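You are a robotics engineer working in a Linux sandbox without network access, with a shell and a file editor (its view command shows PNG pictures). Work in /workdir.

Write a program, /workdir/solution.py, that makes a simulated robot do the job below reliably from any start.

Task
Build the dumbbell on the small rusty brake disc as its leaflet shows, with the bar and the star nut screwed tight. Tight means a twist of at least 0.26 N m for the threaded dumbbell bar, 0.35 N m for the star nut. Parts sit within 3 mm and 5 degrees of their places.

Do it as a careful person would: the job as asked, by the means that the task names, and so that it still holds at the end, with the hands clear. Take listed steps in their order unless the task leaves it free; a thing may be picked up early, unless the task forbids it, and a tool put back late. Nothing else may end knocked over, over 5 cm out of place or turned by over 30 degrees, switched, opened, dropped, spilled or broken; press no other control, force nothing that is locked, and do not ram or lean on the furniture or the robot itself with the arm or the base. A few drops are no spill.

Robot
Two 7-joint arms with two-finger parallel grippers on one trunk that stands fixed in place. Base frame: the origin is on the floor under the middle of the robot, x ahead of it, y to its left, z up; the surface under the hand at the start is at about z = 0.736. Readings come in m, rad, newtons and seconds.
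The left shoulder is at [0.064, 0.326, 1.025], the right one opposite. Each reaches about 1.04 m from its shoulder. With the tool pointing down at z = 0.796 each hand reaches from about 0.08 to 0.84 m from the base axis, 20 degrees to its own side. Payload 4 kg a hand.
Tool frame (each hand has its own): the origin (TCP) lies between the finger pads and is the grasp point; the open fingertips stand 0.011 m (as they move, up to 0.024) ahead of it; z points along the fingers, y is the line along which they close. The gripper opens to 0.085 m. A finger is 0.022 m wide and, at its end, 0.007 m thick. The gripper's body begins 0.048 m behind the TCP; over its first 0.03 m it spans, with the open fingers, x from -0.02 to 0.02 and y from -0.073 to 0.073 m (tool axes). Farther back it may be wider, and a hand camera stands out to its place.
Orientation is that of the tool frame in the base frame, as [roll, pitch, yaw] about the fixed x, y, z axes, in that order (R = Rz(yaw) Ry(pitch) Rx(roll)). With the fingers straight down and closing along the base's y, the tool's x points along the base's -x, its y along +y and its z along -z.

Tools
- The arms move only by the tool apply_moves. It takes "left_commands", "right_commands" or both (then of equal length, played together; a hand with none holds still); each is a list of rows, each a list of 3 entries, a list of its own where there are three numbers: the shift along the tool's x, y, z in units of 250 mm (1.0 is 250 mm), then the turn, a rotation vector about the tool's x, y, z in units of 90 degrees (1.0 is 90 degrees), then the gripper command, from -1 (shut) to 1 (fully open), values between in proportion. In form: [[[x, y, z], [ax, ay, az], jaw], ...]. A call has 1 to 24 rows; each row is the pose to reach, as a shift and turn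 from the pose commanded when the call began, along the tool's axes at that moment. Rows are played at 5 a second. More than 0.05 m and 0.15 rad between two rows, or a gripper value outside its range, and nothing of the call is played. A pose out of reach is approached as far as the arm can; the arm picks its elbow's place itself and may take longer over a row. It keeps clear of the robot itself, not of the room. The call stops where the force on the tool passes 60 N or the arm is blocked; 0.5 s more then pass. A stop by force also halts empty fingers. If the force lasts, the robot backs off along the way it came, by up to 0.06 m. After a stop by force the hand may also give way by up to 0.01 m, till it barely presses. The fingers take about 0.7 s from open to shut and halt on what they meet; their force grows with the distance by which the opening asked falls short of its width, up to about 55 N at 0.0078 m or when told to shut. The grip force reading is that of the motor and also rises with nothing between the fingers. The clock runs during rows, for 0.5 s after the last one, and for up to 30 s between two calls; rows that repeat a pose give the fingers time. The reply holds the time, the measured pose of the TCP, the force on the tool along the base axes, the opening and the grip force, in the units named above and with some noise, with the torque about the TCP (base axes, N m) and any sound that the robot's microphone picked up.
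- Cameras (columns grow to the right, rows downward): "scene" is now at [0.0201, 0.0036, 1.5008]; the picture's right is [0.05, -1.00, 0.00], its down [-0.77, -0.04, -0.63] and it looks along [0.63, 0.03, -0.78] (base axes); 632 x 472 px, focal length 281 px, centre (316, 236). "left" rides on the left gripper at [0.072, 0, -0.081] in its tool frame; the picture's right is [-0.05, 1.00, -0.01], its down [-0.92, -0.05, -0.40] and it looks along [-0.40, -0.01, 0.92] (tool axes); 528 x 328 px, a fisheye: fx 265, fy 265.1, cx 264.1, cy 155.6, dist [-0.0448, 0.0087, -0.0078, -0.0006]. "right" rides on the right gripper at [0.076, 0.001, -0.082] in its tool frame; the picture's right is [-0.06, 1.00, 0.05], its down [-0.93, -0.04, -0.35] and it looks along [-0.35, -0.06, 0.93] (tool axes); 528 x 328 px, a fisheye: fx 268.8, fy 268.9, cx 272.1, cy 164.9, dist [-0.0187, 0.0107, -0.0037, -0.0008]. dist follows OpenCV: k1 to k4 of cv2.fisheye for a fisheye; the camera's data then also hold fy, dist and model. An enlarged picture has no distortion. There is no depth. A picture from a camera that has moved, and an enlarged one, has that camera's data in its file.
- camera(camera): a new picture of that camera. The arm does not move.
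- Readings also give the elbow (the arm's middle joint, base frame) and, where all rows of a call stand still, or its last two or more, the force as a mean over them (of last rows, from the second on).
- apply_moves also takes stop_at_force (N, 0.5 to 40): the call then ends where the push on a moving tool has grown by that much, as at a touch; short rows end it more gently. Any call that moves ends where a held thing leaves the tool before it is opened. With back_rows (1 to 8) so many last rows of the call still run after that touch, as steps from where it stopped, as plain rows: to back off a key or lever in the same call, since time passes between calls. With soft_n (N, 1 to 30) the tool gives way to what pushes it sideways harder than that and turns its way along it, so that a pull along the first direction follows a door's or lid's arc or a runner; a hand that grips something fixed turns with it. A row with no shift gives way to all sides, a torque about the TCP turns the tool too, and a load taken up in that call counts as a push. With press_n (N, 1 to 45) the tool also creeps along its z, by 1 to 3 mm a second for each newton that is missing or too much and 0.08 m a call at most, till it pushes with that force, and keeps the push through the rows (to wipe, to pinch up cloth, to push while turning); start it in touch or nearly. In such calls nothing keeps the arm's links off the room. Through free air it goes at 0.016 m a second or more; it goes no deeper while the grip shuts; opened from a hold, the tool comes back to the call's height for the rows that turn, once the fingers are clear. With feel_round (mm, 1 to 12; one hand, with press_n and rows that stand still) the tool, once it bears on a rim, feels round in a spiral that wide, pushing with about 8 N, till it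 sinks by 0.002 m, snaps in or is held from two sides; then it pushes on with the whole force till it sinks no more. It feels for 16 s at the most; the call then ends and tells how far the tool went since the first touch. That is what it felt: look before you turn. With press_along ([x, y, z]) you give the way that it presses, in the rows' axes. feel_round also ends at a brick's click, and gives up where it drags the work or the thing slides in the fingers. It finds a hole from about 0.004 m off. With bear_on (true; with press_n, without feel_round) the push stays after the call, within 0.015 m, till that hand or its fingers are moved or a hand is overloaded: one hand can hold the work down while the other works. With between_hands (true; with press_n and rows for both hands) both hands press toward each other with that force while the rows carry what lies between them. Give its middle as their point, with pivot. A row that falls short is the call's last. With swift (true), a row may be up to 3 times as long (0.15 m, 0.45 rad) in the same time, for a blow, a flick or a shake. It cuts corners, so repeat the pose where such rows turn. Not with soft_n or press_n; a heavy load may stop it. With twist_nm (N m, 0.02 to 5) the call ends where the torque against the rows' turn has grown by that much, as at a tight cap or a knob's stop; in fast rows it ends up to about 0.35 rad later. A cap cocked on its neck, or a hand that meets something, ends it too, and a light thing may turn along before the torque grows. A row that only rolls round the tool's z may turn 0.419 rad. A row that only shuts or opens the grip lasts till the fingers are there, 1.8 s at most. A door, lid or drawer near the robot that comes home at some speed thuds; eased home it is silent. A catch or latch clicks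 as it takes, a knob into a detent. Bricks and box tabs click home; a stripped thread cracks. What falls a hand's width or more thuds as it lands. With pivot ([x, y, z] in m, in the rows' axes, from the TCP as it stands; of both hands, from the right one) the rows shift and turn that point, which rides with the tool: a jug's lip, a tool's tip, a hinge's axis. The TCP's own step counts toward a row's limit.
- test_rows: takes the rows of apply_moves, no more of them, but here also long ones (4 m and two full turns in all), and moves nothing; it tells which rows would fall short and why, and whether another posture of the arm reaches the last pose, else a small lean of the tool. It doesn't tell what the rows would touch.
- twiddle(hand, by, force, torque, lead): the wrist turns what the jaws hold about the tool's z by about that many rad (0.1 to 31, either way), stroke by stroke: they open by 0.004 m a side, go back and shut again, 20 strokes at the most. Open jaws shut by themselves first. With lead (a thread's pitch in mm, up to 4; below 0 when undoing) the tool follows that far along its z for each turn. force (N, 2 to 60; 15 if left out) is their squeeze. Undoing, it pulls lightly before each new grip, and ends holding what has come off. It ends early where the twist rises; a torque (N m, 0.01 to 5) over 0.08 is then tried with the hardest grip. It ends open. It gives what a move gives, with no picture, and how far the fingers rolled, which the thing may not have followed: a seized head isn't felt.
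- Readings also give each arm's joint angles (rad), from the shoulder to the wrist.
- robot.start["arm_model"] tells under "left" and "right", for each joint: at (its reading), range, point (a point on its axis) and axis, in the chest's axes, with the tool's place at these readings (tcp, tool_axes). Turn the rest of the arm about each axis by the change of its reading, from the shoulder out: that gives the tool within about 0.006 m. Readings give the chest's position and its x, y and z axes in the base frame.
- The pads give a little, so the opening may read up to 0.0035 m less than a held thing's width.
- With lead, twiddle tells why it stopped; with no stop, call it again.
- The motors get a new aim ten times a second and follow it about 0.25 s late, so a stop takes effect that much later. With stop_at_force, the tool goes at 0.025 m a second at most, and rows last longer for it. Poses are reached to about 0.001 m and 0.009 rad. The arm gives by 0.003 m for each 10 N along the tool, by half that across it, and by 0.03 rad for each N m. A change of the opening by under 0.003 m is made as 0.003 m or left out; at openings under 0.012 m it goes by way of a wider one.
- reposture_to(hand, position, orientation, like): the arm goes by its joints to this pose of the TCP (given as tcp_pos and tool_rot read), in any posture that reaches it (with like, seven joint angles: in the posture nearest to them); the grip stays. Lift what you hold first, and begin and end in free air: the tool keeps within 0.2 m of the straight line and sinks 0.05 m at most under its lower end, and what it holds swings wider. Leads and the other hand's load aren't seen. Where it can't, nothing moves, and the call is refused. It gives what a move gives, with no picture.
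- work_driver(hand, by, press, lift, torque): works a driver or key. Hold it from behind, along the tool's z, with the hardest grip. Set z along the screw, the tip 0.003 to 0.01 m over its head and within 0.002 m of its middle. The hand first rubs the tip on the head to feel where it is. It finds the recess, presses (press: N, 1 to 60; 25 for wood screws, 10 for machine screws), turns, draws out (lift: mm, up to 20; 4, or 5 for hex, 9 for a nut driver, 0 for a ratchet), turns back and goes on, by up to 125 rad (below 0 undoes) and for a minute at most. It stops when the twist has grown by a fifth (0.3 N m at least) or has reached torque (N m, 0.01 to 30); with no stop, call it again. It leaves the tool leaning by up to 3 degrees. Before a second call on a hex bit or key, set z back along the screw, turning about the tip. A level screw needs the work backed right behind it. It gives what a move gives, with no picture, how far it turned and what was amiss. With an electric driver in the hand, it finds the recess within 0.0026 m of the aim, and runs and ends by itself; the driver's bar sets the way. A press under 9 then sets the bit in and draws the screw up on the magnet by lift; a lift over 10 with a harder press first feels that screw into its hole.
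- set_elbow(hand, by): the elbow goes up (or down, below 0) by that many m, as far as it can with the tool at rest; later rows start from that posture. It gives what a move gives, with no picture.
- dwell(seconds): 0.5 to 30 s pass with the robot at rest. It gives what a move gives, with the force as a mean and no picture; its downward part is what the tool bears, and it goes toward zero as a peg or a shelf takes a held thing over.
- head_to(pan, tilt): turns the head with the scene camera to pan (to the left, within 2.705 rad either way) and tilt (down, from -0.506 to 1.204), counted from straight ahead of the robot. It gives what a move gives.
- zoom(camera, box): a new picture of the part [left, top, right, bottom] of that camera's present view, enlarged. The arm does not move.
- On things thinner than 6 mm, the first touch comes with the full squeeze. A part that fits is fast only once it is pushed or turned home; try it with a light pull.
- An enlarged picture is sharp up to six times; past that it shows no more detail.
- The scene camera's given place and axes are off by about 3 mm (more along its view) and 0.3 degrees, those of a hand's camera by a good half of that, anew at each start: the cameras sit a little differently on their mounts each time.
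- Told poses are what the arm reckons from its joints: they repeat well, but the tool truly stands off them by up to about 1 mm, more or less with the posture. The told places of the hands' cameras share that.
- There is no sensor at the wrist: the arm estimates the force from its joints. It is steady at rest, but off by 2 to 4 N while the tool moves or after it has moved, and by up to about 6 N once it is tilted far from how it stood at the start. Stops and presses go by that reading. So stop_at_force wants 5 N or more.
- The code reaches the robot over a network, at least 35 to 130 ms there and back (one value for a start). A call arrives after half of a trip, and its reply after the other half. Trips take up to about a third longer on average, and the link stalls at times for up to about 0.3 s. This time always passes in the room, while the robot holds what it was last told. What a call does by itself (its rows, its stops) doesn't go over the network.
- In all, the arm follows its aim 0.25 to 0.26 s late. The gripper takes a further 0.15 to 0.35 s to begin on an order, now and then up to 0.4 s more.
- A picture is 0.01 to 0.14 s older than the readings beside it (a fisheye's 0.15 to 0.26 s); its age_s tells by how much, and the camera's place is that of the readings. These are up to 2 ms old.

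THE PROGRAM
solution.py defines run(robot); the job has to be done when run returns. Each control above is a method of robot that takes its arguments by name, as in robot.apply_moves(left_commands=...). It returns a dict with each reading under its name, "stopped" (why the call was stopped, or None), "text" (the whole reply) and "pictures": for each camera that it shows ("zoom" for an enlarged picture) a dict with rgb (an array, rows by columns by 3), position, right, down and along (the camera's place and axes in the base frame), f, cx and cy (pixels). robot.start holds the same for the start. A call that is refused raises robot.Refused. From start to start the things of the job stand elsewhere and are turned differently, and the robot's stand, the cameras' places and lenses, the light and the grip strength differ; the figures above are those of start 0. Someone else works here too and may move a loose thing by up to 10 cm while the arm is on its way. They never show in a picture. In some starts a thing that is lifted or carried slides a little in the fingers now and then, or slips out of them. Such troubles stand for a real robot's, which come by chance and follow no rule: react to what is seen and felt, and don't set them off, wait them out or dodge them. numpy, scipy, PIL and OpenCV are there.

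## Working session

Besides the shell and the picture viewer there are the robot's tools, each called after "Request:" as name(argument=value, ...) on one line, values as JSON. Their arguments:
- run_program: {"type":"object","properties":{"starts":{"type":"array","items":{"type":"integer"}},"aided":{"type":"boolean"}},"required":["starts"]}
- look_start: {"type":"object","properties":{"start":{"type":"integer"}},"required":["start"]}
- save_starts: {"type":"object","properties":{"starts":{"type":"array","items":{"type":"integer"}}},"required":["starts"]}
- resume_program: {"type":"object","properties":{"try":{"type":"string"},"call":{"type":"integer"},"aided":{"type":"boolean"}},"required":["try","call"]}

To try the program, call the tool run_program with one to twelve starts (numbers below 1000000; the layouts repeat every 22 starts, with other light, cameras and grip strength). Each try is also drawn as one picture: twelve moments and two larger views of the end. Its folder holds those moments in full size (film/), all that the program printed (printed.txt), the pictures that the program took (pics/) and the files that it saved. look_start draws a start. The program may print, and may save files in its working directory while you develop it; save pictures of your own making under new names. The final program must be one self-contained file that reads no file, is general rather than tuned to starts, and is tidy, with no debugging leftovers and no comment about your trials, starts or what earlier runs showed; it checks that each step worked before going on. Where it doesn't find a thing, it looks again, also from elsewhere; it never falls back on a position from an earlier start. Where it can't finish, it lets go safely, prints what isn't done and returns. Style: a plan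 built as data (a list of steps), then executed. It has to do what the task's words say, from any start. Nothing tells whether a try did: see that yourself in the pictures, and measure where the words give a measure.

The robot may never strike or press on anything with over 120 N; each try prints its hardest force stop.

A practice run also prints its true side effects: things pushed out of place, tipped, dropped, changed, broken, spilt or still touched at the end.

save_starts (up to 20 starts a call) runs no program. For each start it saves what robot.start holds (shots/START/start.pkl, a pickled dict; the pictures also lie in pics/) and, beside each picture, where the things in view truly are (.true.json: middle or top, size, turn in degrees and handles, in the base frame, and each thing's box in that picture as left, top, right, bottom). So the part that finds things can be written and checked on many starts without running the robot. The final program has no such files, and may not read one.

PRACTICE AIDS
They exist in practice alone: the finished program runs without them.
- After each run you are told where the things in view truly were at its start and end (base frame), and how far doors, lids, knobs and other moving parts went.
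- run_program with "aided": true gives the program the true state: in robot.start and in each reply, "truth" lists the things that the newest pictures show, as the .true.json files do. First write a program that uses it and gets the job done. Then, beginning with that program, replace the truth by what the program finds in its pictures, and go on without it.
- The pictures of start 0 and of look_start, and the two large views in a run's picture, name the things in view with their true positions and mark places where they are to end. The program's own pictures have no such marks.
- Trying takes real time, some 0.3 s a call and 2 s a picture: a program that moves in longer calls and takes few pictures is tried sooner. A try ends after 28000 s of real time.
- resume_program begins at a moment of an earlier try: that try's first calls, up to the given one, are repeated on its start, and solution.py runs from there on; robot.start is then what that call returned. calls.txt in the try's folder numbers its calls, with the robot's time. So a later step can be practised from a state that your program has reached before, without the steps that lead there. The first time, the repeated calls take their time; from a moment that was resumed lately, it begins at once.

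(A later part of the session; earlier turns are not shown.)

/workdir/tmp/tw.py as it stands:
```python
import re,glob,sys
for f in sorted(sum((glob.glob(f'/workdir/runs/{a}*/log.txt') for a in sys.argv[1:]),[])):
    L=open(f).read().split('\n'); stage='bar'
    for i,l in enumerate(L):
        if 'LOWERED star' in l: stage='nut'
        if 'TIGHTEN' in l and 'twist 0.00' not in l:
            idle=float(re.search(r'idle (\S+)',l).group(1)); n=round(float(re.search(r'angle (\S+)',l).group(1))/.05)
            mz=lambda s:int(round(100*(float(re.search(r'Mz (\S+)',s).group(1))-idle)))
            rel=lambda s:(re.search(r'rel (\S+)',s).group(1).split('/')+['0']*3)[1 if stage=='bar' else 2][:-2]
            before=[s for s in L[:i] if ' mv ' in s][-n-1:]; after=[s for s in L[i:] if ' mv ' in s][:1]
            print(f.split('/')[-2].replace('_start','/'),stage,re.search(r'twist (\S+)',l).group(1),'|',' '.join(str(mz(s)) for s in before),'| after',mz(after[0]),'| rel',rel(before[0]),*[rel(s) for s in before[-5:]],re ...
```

Request:
run_program(starts=[90,111,113,114,116,117,120,121], aided=true)

```text
start 90: the program ran to its end; ended at 1793 s after 803 calls; force stops 1, the hardest at 69 N; side effects: db nut on the floor; picture: runs/025_start90/film.png
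truly, at the start (base frame, m): rusty dumbbell disc middle [0.51, 0.062, 0.756], turned -90.0 degrees; timing sprocket middle [0.478, -0.074, 0.753], turned -89.0 degrees; hand guard middle [0.69, -0.075, 0.747], turned -93.0 degrees; dumbbell grip middle [0.587, -0.115, 0.795], turned -98.0 degrees; hand guard middle [0.686, -0.226, 0.747], turned -84.0 degrees; timing sprocket middle [0.363, -0.063, 0.753], turned -100.0 degrees; grey dumbbell disc middle [0.454, 0.302, 0.767], turned -118.0 degrees; thick brass washer middle [0.59, -0.192, 0.745], turned -96.0 degrees; threaded dumbbell bar middle [0.666, 0.23, 0.894], turned 51.0 degrees; star nut middle [0.609, 0.377, 0.751], turned -98.0 degrees
truly, at the end (base frame, m): rusty dumbbell disc middle [0.5, 0.071, 0.756], turned -89.0 degrees; timing sprocket middle [0.5, 0.071, 0.777], turned -56.0 degrees; hand guard middle [0.499, 0.071, 0.796], turned -89.0 degrees; dumbbell grip middle [0.5, 0.071, 0.856], turned -170.0 degrees; timing sprocket middle [0.5, 0.07, 0.936], turned -110.0 degrees; grey dumbbell disc middle [0.5, 0.071, 0.965], turned -88.0 degrees; thick brass washer middle [0.5, 0.07, 0.995], turned -83.0 degrees; threaded dumbbell bar middle [0.5, 0.071, 0.882], turned 37.0 degrees; white spacer middle [0.444, 0.495, 0.745], turned -119.0 degrees; long steel sleeve middle [0.577, 0.489, 0.76], turned -41.0 degrees
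fit bar: dropped on purpose
fit bar: set back on purpose
fit sprocket: dropped on purpose
fit sprocket: the left hand did not get there (stopped in row 5 (left hand): the held thing left the tool; the commanded pose is now the measured one)
fit guard: the left hand did not get there (stopped in row 6 (left hand): the force on the tool passed its limit at 69 N (the readings are from after the stop); the commanded pose is now the measured one)
fit grip: set back on purpose
fit star nut: dropped on purpose
fit star nut: no hand can take the star nut without touching something else
fit star nut: no hand can take the star nut without touching something else
fit star nut: no hand can take the star nut without touching something else
fit star nut: no hand can take the star nut without touching something else
fit star nut: no hand can take the star nut without touching something else
fit star nut: no hand can take the star nut without touching something else
fit star nut: no hand can take the star nut without touching something else
Not done: fit star nut, screw star nut

start 111: the program ran to its end; ended at 1301 s after 642 calls; force stops 0; side effects: none; picture: runs/025_start111/film.png
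truly, at the start (base frame, m): rusty dumbbell disc middle [0.568, 0.025, 0.756], turned -92.0 degrees; timing sprocket middle [0.4, -0.057, 0.753], turned -143.0 degrees; hand guard middle [0.713, -0.19, 0.748], turned -93.0 degrees; dumbbell grip middle [0.609, -0.109, 0.791], turned -116.0 degrees; hand guard middle [0.621, -0.262, 0.748], turned -75.0 degrees; timing sprocket middle [0.488, -0.235, 0.753], turned -104.0 degrees; grey dumbbell disc middle [0.534, 0.241, 0.766], turned -96.0 degrees; thick brass washer middle [0.511, -0.332, 0.747], turned -57.0 degrees; threaded dumbbell bar middle [0.722, 0.135, 0.879], turned -159.0 degrees; star nut middle [0.753, 0.275, 0.752], turned -91.0 degrees; bar block middle [0.722, 0.135, 0.756], turned -122.0 degrees; white spacer middle [0.504, 0.449, 0.747], turned -81.0 degrees
truly, at the end (base frame, m): rusty dumbbell disc middle [0.57, 0.024, 0.756], turned -96.0 degrees; timing sprocket middle [0.57, 0.025, 0.775], turned -174.0 degrees; hand guard middle [0.57, 0.024, 0.899], turned -71.0 degrees; dumbbell grip middle [0.57, 0.024, 0.845], turned -140.0 degrees; hand guard middle [0.571, 0.025, 0.791], turned -46.0 degrees; timing sprocket middle [0.569, 0.024, 0.916], turned -102.0 degrees; grey dumbbell disc middle [0.569, 0.025, 0.942], turned -93.0 degrees; thick brass washer middle [0.569, 0.024, 0.969], turned -3.0 degrees; threaded dumbbell bar middle [0.57, 0.024, 0.869], turned -29.0 degrees; star nut middle [0.57, 0.024, 0.983], turned -54.0 degrees; white spacer middle [0.504, 0.449, 0.747], turned -81.0 degrees; black pulley wheel middle [0.589, 0.48, 0.752], turned -107.0 degrees; white spacer middle [0.543, 0.545, 0.747], turned -61.0 degrees
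fit bar: set back on purpose
fit grip: dropped on purpose
fit washer: dropped on purpose
The dumbbell is built, with the bar and the star nut tight.

start 113: the program ran to its end; ended at 1409 s after 707 calls; force stops 0; side effects: none; picture: runs/025_start113/film.png
truly, at the start (base frame, m): rusty dumbbell disc middle [0.564, 0.028, 0.755], turned -95.0 degrees; timing sprocket middle [0.514, -0.124, 0.752], turned -71.0 degrees; hand guard middle [0.712, -0.137, 0.746], turned -92.0 degrees; dumbbell grip middle [0.72, -0.022, 0.796], turned -46.0 degrees; hand guard middle [0.702, -0.284, 0.746], turned -101.0 degrees; timing sprocket middle [0.431, -0.108, 0.752], turned -65.0 degrees; grey dumbbell disc middle [0.503, 0.265, 0.766], turned -92.0 degrees; thick brass washer middle [0.485, -0.224, 0.744], turned -117.0 degrees; threaded dumbbell bar middle [0.718, 0.127, 0.898], turned 50.0 degrees; star nut middle [0.711, 0.315, 0.75], turned -89.0 degrees; bar block middle [0.718, 0.127, 0.755], turned -73.0 degrees
truly, at the end (base frame, m): rusty dumbbell disc middle [0.573, 0.031, 0.755], turned -95.0 degrees; timing sprocket middle [0.574, 0.032, 0.942], turned -60.0 degrees; hand guard middle [0.573, 0.032, 0.796], turned -69.0 degrees; dumbbell grip middle [0.574, 0.031, 0.859], turned -20.0 degrees; hand guard middle [0.574, 0.032, 0.922], turned -30.0 degrees; timing sprocket middle [0.574, 0.031, 0.777], turned -78.0 degrees; grey dumbbell disc middle [0.574, 0.032, 0.972], turned -98.0 degrees; thick brass washer middle [0.573, 0.031, 1.004], turned 78.0 degrees; threaded dumbbell bar middle [0.573, 0.031, 0.887], turned -8.0 degrees; star nut middle [0.573, 0.031, 1.019], turned 4.0 degrees; white spacer middle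 [0.524, 0.478, 0.744], turned -108.0 degrees; white spacer middle [0.498, 0.519, 0.744], turned -77.0 degrees; black heat shield middle [0.572, -0.59, 0.76], turned -90.0 degrees; white gas diffuser middle [0.621, -0.59, 0.762], turned -90.0 degrees
fit sprocket: dropped on purpose
fit sprocket: it found no way there; nothing moved
fit grip: dropped on purpose
fit guard: the guard is not where it was expected
fit washer: dropped on purpose
fit star nut: dropped on purpose
The dumbbell is built, with the bar and the star nut tight.

start 114: the program ran to its end; ended at 1080 s after 557 calls; force stops 0; side effects: none; picture: runs/025_start114/film.png
truly, at the start (base frame, m): rusty dumbbell disc middle [0.566, 0.038, 0.756], turned -62.0 degrees; timing sprocket middle [0.545, -0.123, 0.753], turned -73.0 degrees; hand guard middle [0.738, -0.121, 0.748], turned -98.0 degrees; dumbbell grip middle [0.684, -0.092, 0.791], turned -81.0 degrees; hand guard middle [0.754, -0.234, 0.748], turned -78.0 degrees; timing sprocket middle [0.532, -0.212, 0.753], turned -92.0 degrees; grey dumbbell disc middle [0.533, 0.218, 0.765], turned -87.0 degrees; thick brass washer middle [0.444, -0.197, 0.746], turned -95.0 degrees; threaded dumbbell bar middle [0.767, 0.059, 0.88], turned -72.0 degrees; star nut middle [0.582, 0.378, 0.751], turned -87.0 degrees
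truly, at the end (base frame, m): rusty dumbbell disc middle [0.576, 0.046, 0.756], turned -65.0 degrees; timing sprocket middle [0.576, 0.047, 0.918], turned -69.0 degrees; hand guard middle [0.577, 0.046, 0.901], turned -62.0 degrees; dumbbell grip middle [0.577, 0.047, 0.846], turned -69.0 degrees; hand guard middle [0.576, 0.046, 0.792], turned 4.0 degrees; timing sprocket middle [0.576, 0.046, 0.775], turned -120.0 degrees; grey dumbbell disc middle [0.576, 0.046, 0.944], turned -64.0 degrees; thick brass washer middle [0.576, 0.046, 0.972], turned -86.0 degrees; threaded dumbbell bar middle [0.576, 0.046, 0.87], turned 3.0 degrees; star nut middle [0.576, 0.046, 0.985], turned -180.0 degrees; white spacer middle [0.426, 0.527, 0.746], turned -138.0 degrees; black pulley wheel middle [0.499, 0.533, 0.751], turned -47.0 degrees
screw bar: the bar has not gone all the way down
screw bar: the bar does not get tight
The dumbbell is built, with the bar and the star nut tight.

start 116: the program ran to its end; ended at 1465 s after 737 calls; force stops 0; side effects: none; picture: runs/025_start116/film.png
truly, at the start (base frame, m): rusty dumbbell disc middle [0.513, 0.021, 0.759], turned -78.0 degrees; timing sprocket middle [0.486, -0.143, 0.756], turned -91.0 degrees; hand guard middle [0.704, -0.177, 0.75], turned -127.0 degrees; dumbbell grip middle [0.602, -0.114, 0.797], turned -130.0 degrees; hand guard middle [0.573, -0.27, 0.75], turned -110.0 degrees; timing sprocket middle [0.439, -0.233, 0.756], turned -83.0 degrees; grey dumbbell disc middle [0.503, 0.252, 0.769], turned -77.0 degrees; thick brass washer middle [0.393, -0.178, 0.748], turned -88.0 degrees; threaded dumbbell bar middle [0.73, 0.053, 0.892], turned 61.0 degrees; star nut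 middle [0.719, 0.209, 0.754], turned -79.0 degrees; bar block middle [0.73, 0.053, 0.759], turned -127.0 degrees
truly, at the end (base frame, m): rusty dumbbell disc middle [0.514, 0.022, 0.759], turned -80.0 degrees; timing sprocket middle [0.514, 0.022, 0.933], turned -83.0 degrees; hand guard middle [0.514, 0.022, 0.797], turned -95.0 degrees; dumbbell grip middle [0.515, 0.021, 0.856], turned -32.0 degrees; hand guard middle [0.515, 0.021, 0.915], turned -129.0 degrees; timing sprocket middle [0.514, 0.022, 0.779], turned -110.0 degrees; grey dumbbell disc middle [0.514, 0.021, 0.962], turned -84.0 degrees; thick brass washer middle [0.514, 0.021, 0.991], turned 154.0 degrees; threaded dumbbell bar middle [0.514, 0.022, 0.881], turned 85.0 degrees; star nut middle [0.514, 0.022, 1.006], turned -42.0 degrees; white spacer middle [0.488, 0.472, 0.748], turned -66.0 degrees; black heat shield middle [0.56, -0.585, 0.764], turned -101.0 degrees; white gas diffuser middle [0.606, -0.595, 0.766], turned -100.0 degrees; white spacer middle [0.519, 0.548, 0.748], turned -141.0 degrees
fit bar: set back on purpose
fit guard: dropped on purpose
fit guard: the guard is not where it was expected
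fit grip: dropped on purpose
fit washer: dropped on purpose
fit star nut: dropped on purpose
The dumbbell is built, with the bar and the star nut tight.

start 117: the program ran to its end; ended at 1254 s after 644 calls; force stops 0; side effects: none; picture: runs/025_start117/film.png
truly, at the start (base frame, m): rusty dumbbell disc middle [0.593, -0.045, 0.762], turned -79.0 degrees; timing sprocket middle [0.438, -0.025, 0.759], turned -87.0 degrees; hand guard middle [0.583, -0.222, 0.753], turned -100.0 degrees; dumbbell grip middle [0.486, -0.138, 0.797], turned -110.0 degrees; hand guard middle [0.688, -0.296, 0.753], turned -73.0 degrees; timing sprocket middle [0.469, -0.23, 0.759], turned -125.0 degrees; grey dumbbell disc middle [0.524, 0.163, 0.771], turned -116.0 degrees; thick brass washer middle [0.486, -0.343, 0.752], turned -96.0 degrees; threaded dumbbell bar middle [0.679, 0.179, 0.888], turned -69.0 degrees; star nut middle [0.773, 0.271, 0.757], turned -66.0 degrees; bar block middle [0.679, 0.179, 0.762], turned -103.0 degrees; black heat shield middle [0.542, -0.613, 0.768], turned -89.0 degrees; white gas diffuser middle [0.59, -0.612, 0.77], turned -89.0 degrees
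truly, at the end (base frame, m): rusty dumbbell disc middle [0.594, -0.045, 0.762], turned -80.0 degrees; timing sprocket middle [0.593, -0.045, 0.926], turned -90.0 degrees; hand guard middle [0.593, -0.045, 0.798], turned -86.0 degrees; dumbbell grip middle [0.593, -0.046, 0.853], turned -130.0 degrees; hand guard middle [0.593, -0.045, 0.909], turned -15.0 degrees; timing sprocket middle [0.594, -0.045, 0.781], turned -68.0 degrees; grey dumbbell disc middle [0.594, -0.045, 0.953], turned -167.0 degrees; thick brass washer middle [0.594, -0.045, 0.981], turned 81.0 degrees; threaded dumbbell bar middle [0.594, -0.045, 0.877], turned -51.0 degrees; star nut middle [0.594, -0.045, 0.994], turned 139.0 degrees; white spacer middle [0.507, 0.441, 0.751], turned -106.0 degrees; black pulley wheel middle [0.625, 0.443, 0.757], turned -147.0 degrees; white spacer middle [0.55, 0.542, 0.751], turned -123.0 degrees; long steel sleeve middle [0.754, 0.393, 0.767], turned -66.0 degrees; brass thumb nut middle [0.548, 0.597, 0.754], turned -102.0 degrees
fit bar: set back on purpose
fit sprocket: dropped on purpose
fit grip: set back on purpose
fit washer: dropped on purpose
The dumbbell is built, with the bar and the star nut tight.

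start 120: the program ran to its end; ended at 1227 s after 627 calls; force stops 0; side effects: none; picture: runs/025_start120/film.png
truly, at the start (base frame, m): rusty dumbbell disc middle [0.535, 0.071, 0.746], turned -94.0 degrees; timing sprocket middle [0.649, 0.377, 0.743], turned -88.0 degrees; hand guard middle [0.658, -0.143, 0.737], turned -103.0 degrees; dumbbell grip middle [0.612, -0.101, 0.783], turned -77.0 degrees; hand guard middle [0.659, -0.269, 0.737], turned -50.0 degrees; timing sprocket middle [0.387, -0.145, 0.743], turned -90.0 degrees; grey dumbbell disc middle [0.505, 0.257, 0.756], turned -64.0 degrees; thick brass washer middle [0.475, -0.225, 0.735], turned -92.0 degrees; threaded dumbbell bar middle [0.647, 0.239, 0.877], turned 10.0 degrees; star nut middle [0.406, -0.023, 0.741], turned -55.0 degrees; bar block middle [0.647, 0.239, 0.746], turned -97.0 degrees
truly, at the end (base frame, m): rusty dumbbell disc middle [0.539, 0.075, 0.746], turned -98.0 degrees; timing sprocket middle [0.54, 0.075, 0.766], turned -123.0 degrees; hand guard middle [0.539, 0.076, 0.899], turned -76.0 degrees; dumbbell grip middle [0.54, 0.075, 0.841], turned -60.0 degrees; hand guard middle [0.539, 0.075, 0.784], turned -73.0 degrees; timing sprocket middle [0.539, 0.075, 0.917], turned -136.0 degrees; grey dumbbell disc middle [0.539, 0.075, 0.945], turned -96.0 degrees; thick brass washer middle [0.539, 0.075, 0.974], turned 66.0 degrees; threaded dumbbell bar middle [0.539, 0.075, 0.866], turned -123.0 degrees; star nut middle [0.539, 0.075, 0.988], turned -8.0 degrees; white spacer middle [0.421, 0.514, 0.735], turned -147.0 degrees; black heat shield middle [0.616, -0.554, 0.751], turned -83.0 degrees; white gas diffuser middle [0.664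, -0.549, 0.754], turned -83.0 degrees
fit bar: set back on purpose
fit sprocket: dropped on purpose
fit guard: the right hand did not get there (stopped in row 8 (right hand): the held thing left the tool; the commanded pose is now the measured one)
fit washer: dropped on purpose
The dumbbell is built, with the bar and the star nut tight.

start 121: the program ran to its end; ended at 1325 s after 660 calls; force stops 0; side effects: none; picture: runs/025_start121/film.png
truly, at the start (base frame, m): rusty dumbbell disc middle [0.558, 0.022, 0.75], turned -89.0 degrees; timing sprocket middle [0.526, -0.141, 0.747], turned -90.0 degrees; hand guard middle [0.637, -0.17, 0.74], turned -117.0 degrees; dumbbell grip middle [0.727, -0.001, 0.789], turned -84.0 degrees; hand guard middle [0.725, -0.274, 0.74], turned -90.0 degrees; timing sprocket middle [0.425, -0.135, 0.747], turned -98.0 degrees; grey dumbbell disc middle [0.542, 0.23, 0.76], turned -76.0 degrees; thick brass washer middle [0.553, -0.303, 0.739], turned -68.0 degrees; threaded dumbbell bar middle [0.755, 0.107, 0.89], turned -24.0 degrees; star nut middle [0.766, 0.339, 0.744], turned -96.0 degrees; bar block middle [0.755, 0.107, 0.75], turned -126.0 degrees
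truly, at the end (base frame, m): rusty dumbbell disc middle [0.559, 0.021, 0.75], turned -90.0 degrees; timing sprocket middle [0.56, 0.021, 0.933], turned -80.0 degrees; hand guard middle [0.559, 0.021, 0.914], turned -87.0 degrees; dumbbell grip middle [0.559, 0.021, 0.852], turned -85.0 degrees; hand guard middle [0.56, 0.021, 0.79], turned -8.0 degrees; timing sprocket middle [0.559, 0.021, 0.771], turned -82.0 degrees; grey dumbbell disc middle [0.559, 0.021, 0.963], turned -90.0 degrees; thick brass washer middle [0.559, 0.021, 0.994], turned -92.0 degrees; threaded dumbbell bar middle [0.559, 0.021, 0.879], turned 116.0 degrees; star nut middle [0.559, 0.021, 1.009], turned 51.0 degrees; white spacer middle [0.53, 0.468, 0.738], turned -100.0 degrees; black heat shield middle [0.563, -0.584, 0.755], turned -91.0 degrees; white gas diffuser middle [0.613, -0.585, 0.758], turned -91.0 degrees
fit bar: dropped on purpose
fit sprocket: dropped on purpose
fit grip: the right hand did not get there (stopped in row 5 (right hand): the held thing left the tool; the commanded pose is now the measured one)
fit washer: dropped on purpose
fit star nut: the left hand did not get there (stopped in row 1 (left hand): the held thing left the tool; the commanded pose is now the measured one)
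The dumbbell is built, with the bar and the star nut tight.
```

```bash
cd /workdir && ls && wc -l src/*.py && cat sm.sh lg.sh && ls runs 2>/dev/null | tail -20
```

```text
bak
dev
lay.py
lg.sh
lr.sh
lw.sh
mk.sh
mkd.sh
mont.py
pics
runs
shots
sm.sh
solution.py
src
start0
tmp
  241 src/a_data.py
  443 src/b_vision.py
  414 src/c_plan.py
  155 src/d_robot.py
  593 src/e_build.py
 1846 total
#!/bin/bash
# sm.sh runprefix : one-line summaries
for r in /workdir/runs/$1*; do echo "== ${r##*/} nut:$(grep 'FIT sight hand star' $r/log.txt | tail -1 | sed 's/.*tilt/tilt/') $(grep TIGHTEN $r/log.txt | grep -v 'twist 0.00' | awk '{printf "T%s ", $9}') g$(grep TIGHTEN $r/log.txt | tail -1 | awk '{print $NF}')"
grep "ANY\|SETUP\|NUDGE\|PRINT f\|PRINT s" $r/log.txt | sed -E "s/ANY ([0-9]+s) ([a-z ]+) [0-9]+ \[[^]]*\] tilt ([0-9]+) \[([0-9.]+)[^]]*\] \('err', \[([^]]*)\], ([0-9]+)\)/A \2 \3\/\6 m\4 e(\5)/; s/SETUP [0-9.]+s ([a-z ]+) \[.*heading [-0-9.]+ ([-0-9.]+) ([a-z]).*/S \2\3/; s/PRINT (.*): the .* hand did not get there \(stopped.*left the tool.*/SLIP \1/; s/PRINT //; s/, / /g; s/: dropped on purpose/!/; s/fit //; s/\.[0-9]([ )])/\1/g" | cut -c1-90 | tr '\n' '|'; echo; done
#!/bin/bash
# lg.sh run from to [width]
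awk -v a=$2 -v b=$3 '$1>=a && $1<=b' /workdir/runs/$1/log.txt | grep -v SPOT | sed "s/ rel [^ ]*//; s/ tilt 0//; s/ lean 0.0//; s/stopped in row/STOP/; s/{'stop_at_force': \([0-9]*\)}/f\1/; s/ ([a-z]* hand)//; s/, / /g; s/  */ /g" | { if [ -z "$Q" ]; then sed 's/ q \[[^]]*\]//'; else cat; fi; } | cut -c1-${4:-130}
023_start76
023_start77
024_start88
024_start89
024_start90
024_start91
024_start92
024_start93
024_start95
024_start96
024_start97
024_start98
025_start111
025_start113
025_start114
025_start116
025_start117
025_start120
025_start121
025_start90
```

```bash
cd /workdir && ./sm.sh 025 | head -80; python tmp/tw.py 025 | head -80
```

```text
== 025_start111 nut:tilt 0 yaw -54.0 T0.30 T0.65 T0.60  g30.2
0 forced False ['bar']|64 bar: set back on purpose|76 A bar 0/0 m0.54 e(-1 -1 -0)|305 grip!|317 A grip 91/90 m0.77 e(-0 -0 -2)|317 S -0.85u|349 A grip 0/180 m0 e(-0 -1 -1)|490 washer!|500 A washer 2/0 m0.51 e(-0 -0 -2)|
== 025_start113 nut:tilt 0 yaw 4.0 T0.54 T0.70  g91.1
0 forced False []|161 sprocket!|173 A sprocket 8/10 m0 e(0 -0 -1)|173 S 0.98u|174 sprocket: it found no way there; nothing moved|184 A sprocket 11/10 m0 e(0 -0 -2)|184 S -0.55u|219 A sprocket 2/0 m0.57 e(0 -0 -1)|306 grip!|318 A grip 90/90 m0.48 e(-5 -11 0)|318 S -0.85u|354 A grip 0/180 m0.66 e(0 -1 -1)|404 guard: the guard is not where it was expected|523 washer!|533 A washer 4/0 m0.53 e(1 -1 0)|587 star nut!|596 A star nut 2/0 m0.56 e(1 1 -0)|
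== 025_start114 nut:tilt 0 yaw -180.0 T0.21 T0.26 T0.55 T0.72  g59.3
0 forced False []|99 screw bar: the bar has not gone all the way down|188 screw bar: the bar does not get tight|
== 025_start116 nut:tilt 0 yaw -42.0 T0.42 T0.59  g77.8
0 forced False ['bar']|65 bar: set back on purpose|77 A bar 0/0 m0.55 e(0 -1 -1)|236 guard!|248 A guard 2/0 m0.63 e(2 -1 -0)|248 S -0.3u|278 A guard 0/0 m0.66 e(2 -1 -1)|297 guard: the guard is not where it was expected|357 grip!|369 A grip 89/90 m0.72 e(0 -1 1)|369 S 1.08u|400 A grip 0/180 m0 e(1 -1 -0)|542 washer!|552 A washer 2/0 m0.67 e(1 -1 -1)|607 star nut!|617 A star nut 1/0 m0.35 e(-0 -1 -0)|625 A star nut 7/0 m0.33 e(-0 -3 -3)|
== 025_start117 nut:tilt 0 yaw 139.0 T0.47 T0.65  g79.6
0 forced False ['bar' 'grip']|64 bar: set back on purpose|76 A bar 0/0 m0.54 e(-0 -0 -1)|206 sprocket!|217 A sprocket 91/90 m0.46 e(1 -0 -3)|217 S 1.55u|246 A sprocket 1/180 m0.53 e(1 -0 -2)|338 grip: set back on purpose|349 A grip 0/0 m0.72 e(1 -0 -2)|491 washer!|501 A washer 4/0 m0.54 e(-44 -65 -287)|
== 025_start120 nut:tilt 0 yaw -8.0 T0.60 T0.71  g76.1
0 forced False ['bar']|62 bar: set back on purpose|73 A bar 0/0 m0.51 e(-1 -0 -1)|190 sprocket!|202 A sprocket 6/0 m0 e(-2 1 -1)|211 A sprocket 3/0 m0 e(-1 1 -2)|268 SLIP guard|279 A guard 3/0 m0.57 e(-0 0 -0)|468 washer!|478 A washer 2/180 m0.54 e(-0 1 0)|
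== 025_start121 nut:tilt 0 yaw 51.0 T0.82 T0.63  g84.7
0 forced False []|64 bar!|76 A bar 0/0 m0.65 e(0 -2 -0)|202 sprocket!|215 A sprocket 1/180 m0.59 e(0 -2 -0)|303 SLIP grip|315 A grip 0/0 m0.66 e(-0 -2 0)|462 washer!|473 A washer 2/0 m0.65 e(0 -2 -1)|473 S 0u|499 A washer 3/0 m0.62 e(0 -1 -0)|552 SLIP star nut|562 A star nut 2/0 m0.57 e(1 -2 -0)|
== 025_start90 nut:tilt 0 yaw -98.0 T0.39  g55.6
0 forced False ['bar' 'grip']|62 bar!|73 A bar 0/0 m0.55 e(0 0 -1)|102 bar: set back on purpose|113 A bar 0/0 m0.56 e(0 0 -1)|243 sprocket!|254 A sprocket 1/0 m0.47 e(0 0 -0)|254 S -0.3u|277 SLIP sprocket|288 A sprocket 10/11 m0.47 e(0 0 -1)|288 S 0.98s|318 A sprocket 1/0 m0.51 e(0 -1 -2)|380 guard: the left hand did not get there (stopped in row 6 (left hand): the force on the|392 A guard 3/0 m0.59 e(0 -1 -2)|453 grip: set back on purpose|465 A grip 90/90 m0.72 e(0 0 -2)|465 SETUP 3.5s none|465 NUDGE 0.7s right slanted [740 69 789.7] [690 69 789.7]|485 A grip 90/90 m0.78 e(0 0 -2)|485 S -0.85u|521 A grip 0/0 m0.67 e(-0 0 -0)|702 star nut!|711 SETUP 0.3s none|713 star nut: no hand can take the star nut without touching something else|723 A star nut 170/0 m0.16 e(607 -829 756)|732 A star nut 63/0 m0.29 e(652 -829 755)|732 SETUP 0.5s none|734 star nut: no hand can take the star nut without touching something else|741 SETUP 0.3s none|743 star nut: no hand can take the star nut without touching something else|753 A star nut 166/0 m0.16 e(606 -830 756)|761 A star nut 62/0 m0.31 e(647 -825 765)|761 SETUP 0.6s none|763 star nut: no hand can take the star nut without touching something else|771 SETUP 0.3s none|773 star nut: no hand can take the star nut without touching something else|783 A star nut 169/0 m0.16 e(607 -828 756)|791 A star nut 61/0 m0 e(645 -824 763)|791 SETUP 0.6s none|793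 star nut: no hand can take the star nut without touching something else|801 SETUP 0.3s none|803 star nut: no hand can take the star nut without touching something else|
025/111 bar 0.30 | -10 15 26 20 14 32 29 27 18 24 13 15 15 32 25 34 22 | after -4 | rel 83 74 74 74 74 74 74
025/111 bar 0.65 | -17 2 12 65 81 | after -16 | rel 74 74 71 69 67 66 67
025/111 nut 0.60 | -5 18 27 24 36 17 38 35 40 42 37 44 54 55 51 61 68 | after 0 | rel 19 346 343 340 337 335 335
025/113 bar 0.54 | -41 28 31 37 35 66 43 51 70 | after 12 | rel 97 87 87 87 87 87 87
025/113 nut 0.70 | -33 27 36 49 40 43 51 57 64 69 79 | after -8 | rel 36 21 19 17 14 12 12
025/114 bar 0.21 | 21 15 19 25 18 13 10 14 15 5 15 | after 10 | rel 102 85 82 79 77 74 73
025/114 bar 0.26 | 24 21 19 22 19 20 23 14 1 4 22 11 25 9 24 28 25 | after 4 | rel 1 327 325 322 319 316 316
025/114 bar 0.55 | -31 22 35 28 10 29 21 51 51 65 55 | after 7 | rel 86 70 69 69 69 69 69
025/114 nut 0.72 | -23 45 35 36 49 47 44 39 42 61 72 83 | after -5 | rel 206 187 185 182 179 177 177
025/116 bar 0.42 | -17 22 20 25 27 28 27 45 44 36 20 22 | after -2 | rel 183 166 166 166 166 166 166
025/116 nut 0.59 | -34 27 38 36 39 37 42 46 46 53 57 58 64 | after -5 | rel 258 242 239 237 235 233 233
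025/117 bar 0.47 | -19 23 30 34 39 47 45 40 57 | after 6 | rel 49 39 36 33 30 28 29
025/117 nut 0.65 | -13 30 29 33 32 36 39 41 38 42 54 57 60 65 70 | after 0 | rel 227 201 198 196 194 191 190
025/120 bar 0.60 | 3 60 88 | after -13 | rel 336 336 335 335 335
025/120 nut 0.71 | -9 26 43 35 60 69 71 69 72 | after -6 | rel 134 126 123 121 118 115 115
025/121 bar 0.82 | -31 14 82 160 | after 2 | rel 208 208 207 205 206 206
025/121 nut 0.63 | -21 33 68 66 56 54 74 | after 3 | rel 309 306 304 301 298 295 295
025/90 bar 0.39 | -30 18 20 17 20 37 34 41 38 31 31 19 9 5 23 49 45 | after -3 | rel 130 126 126 126 126 126 126
```

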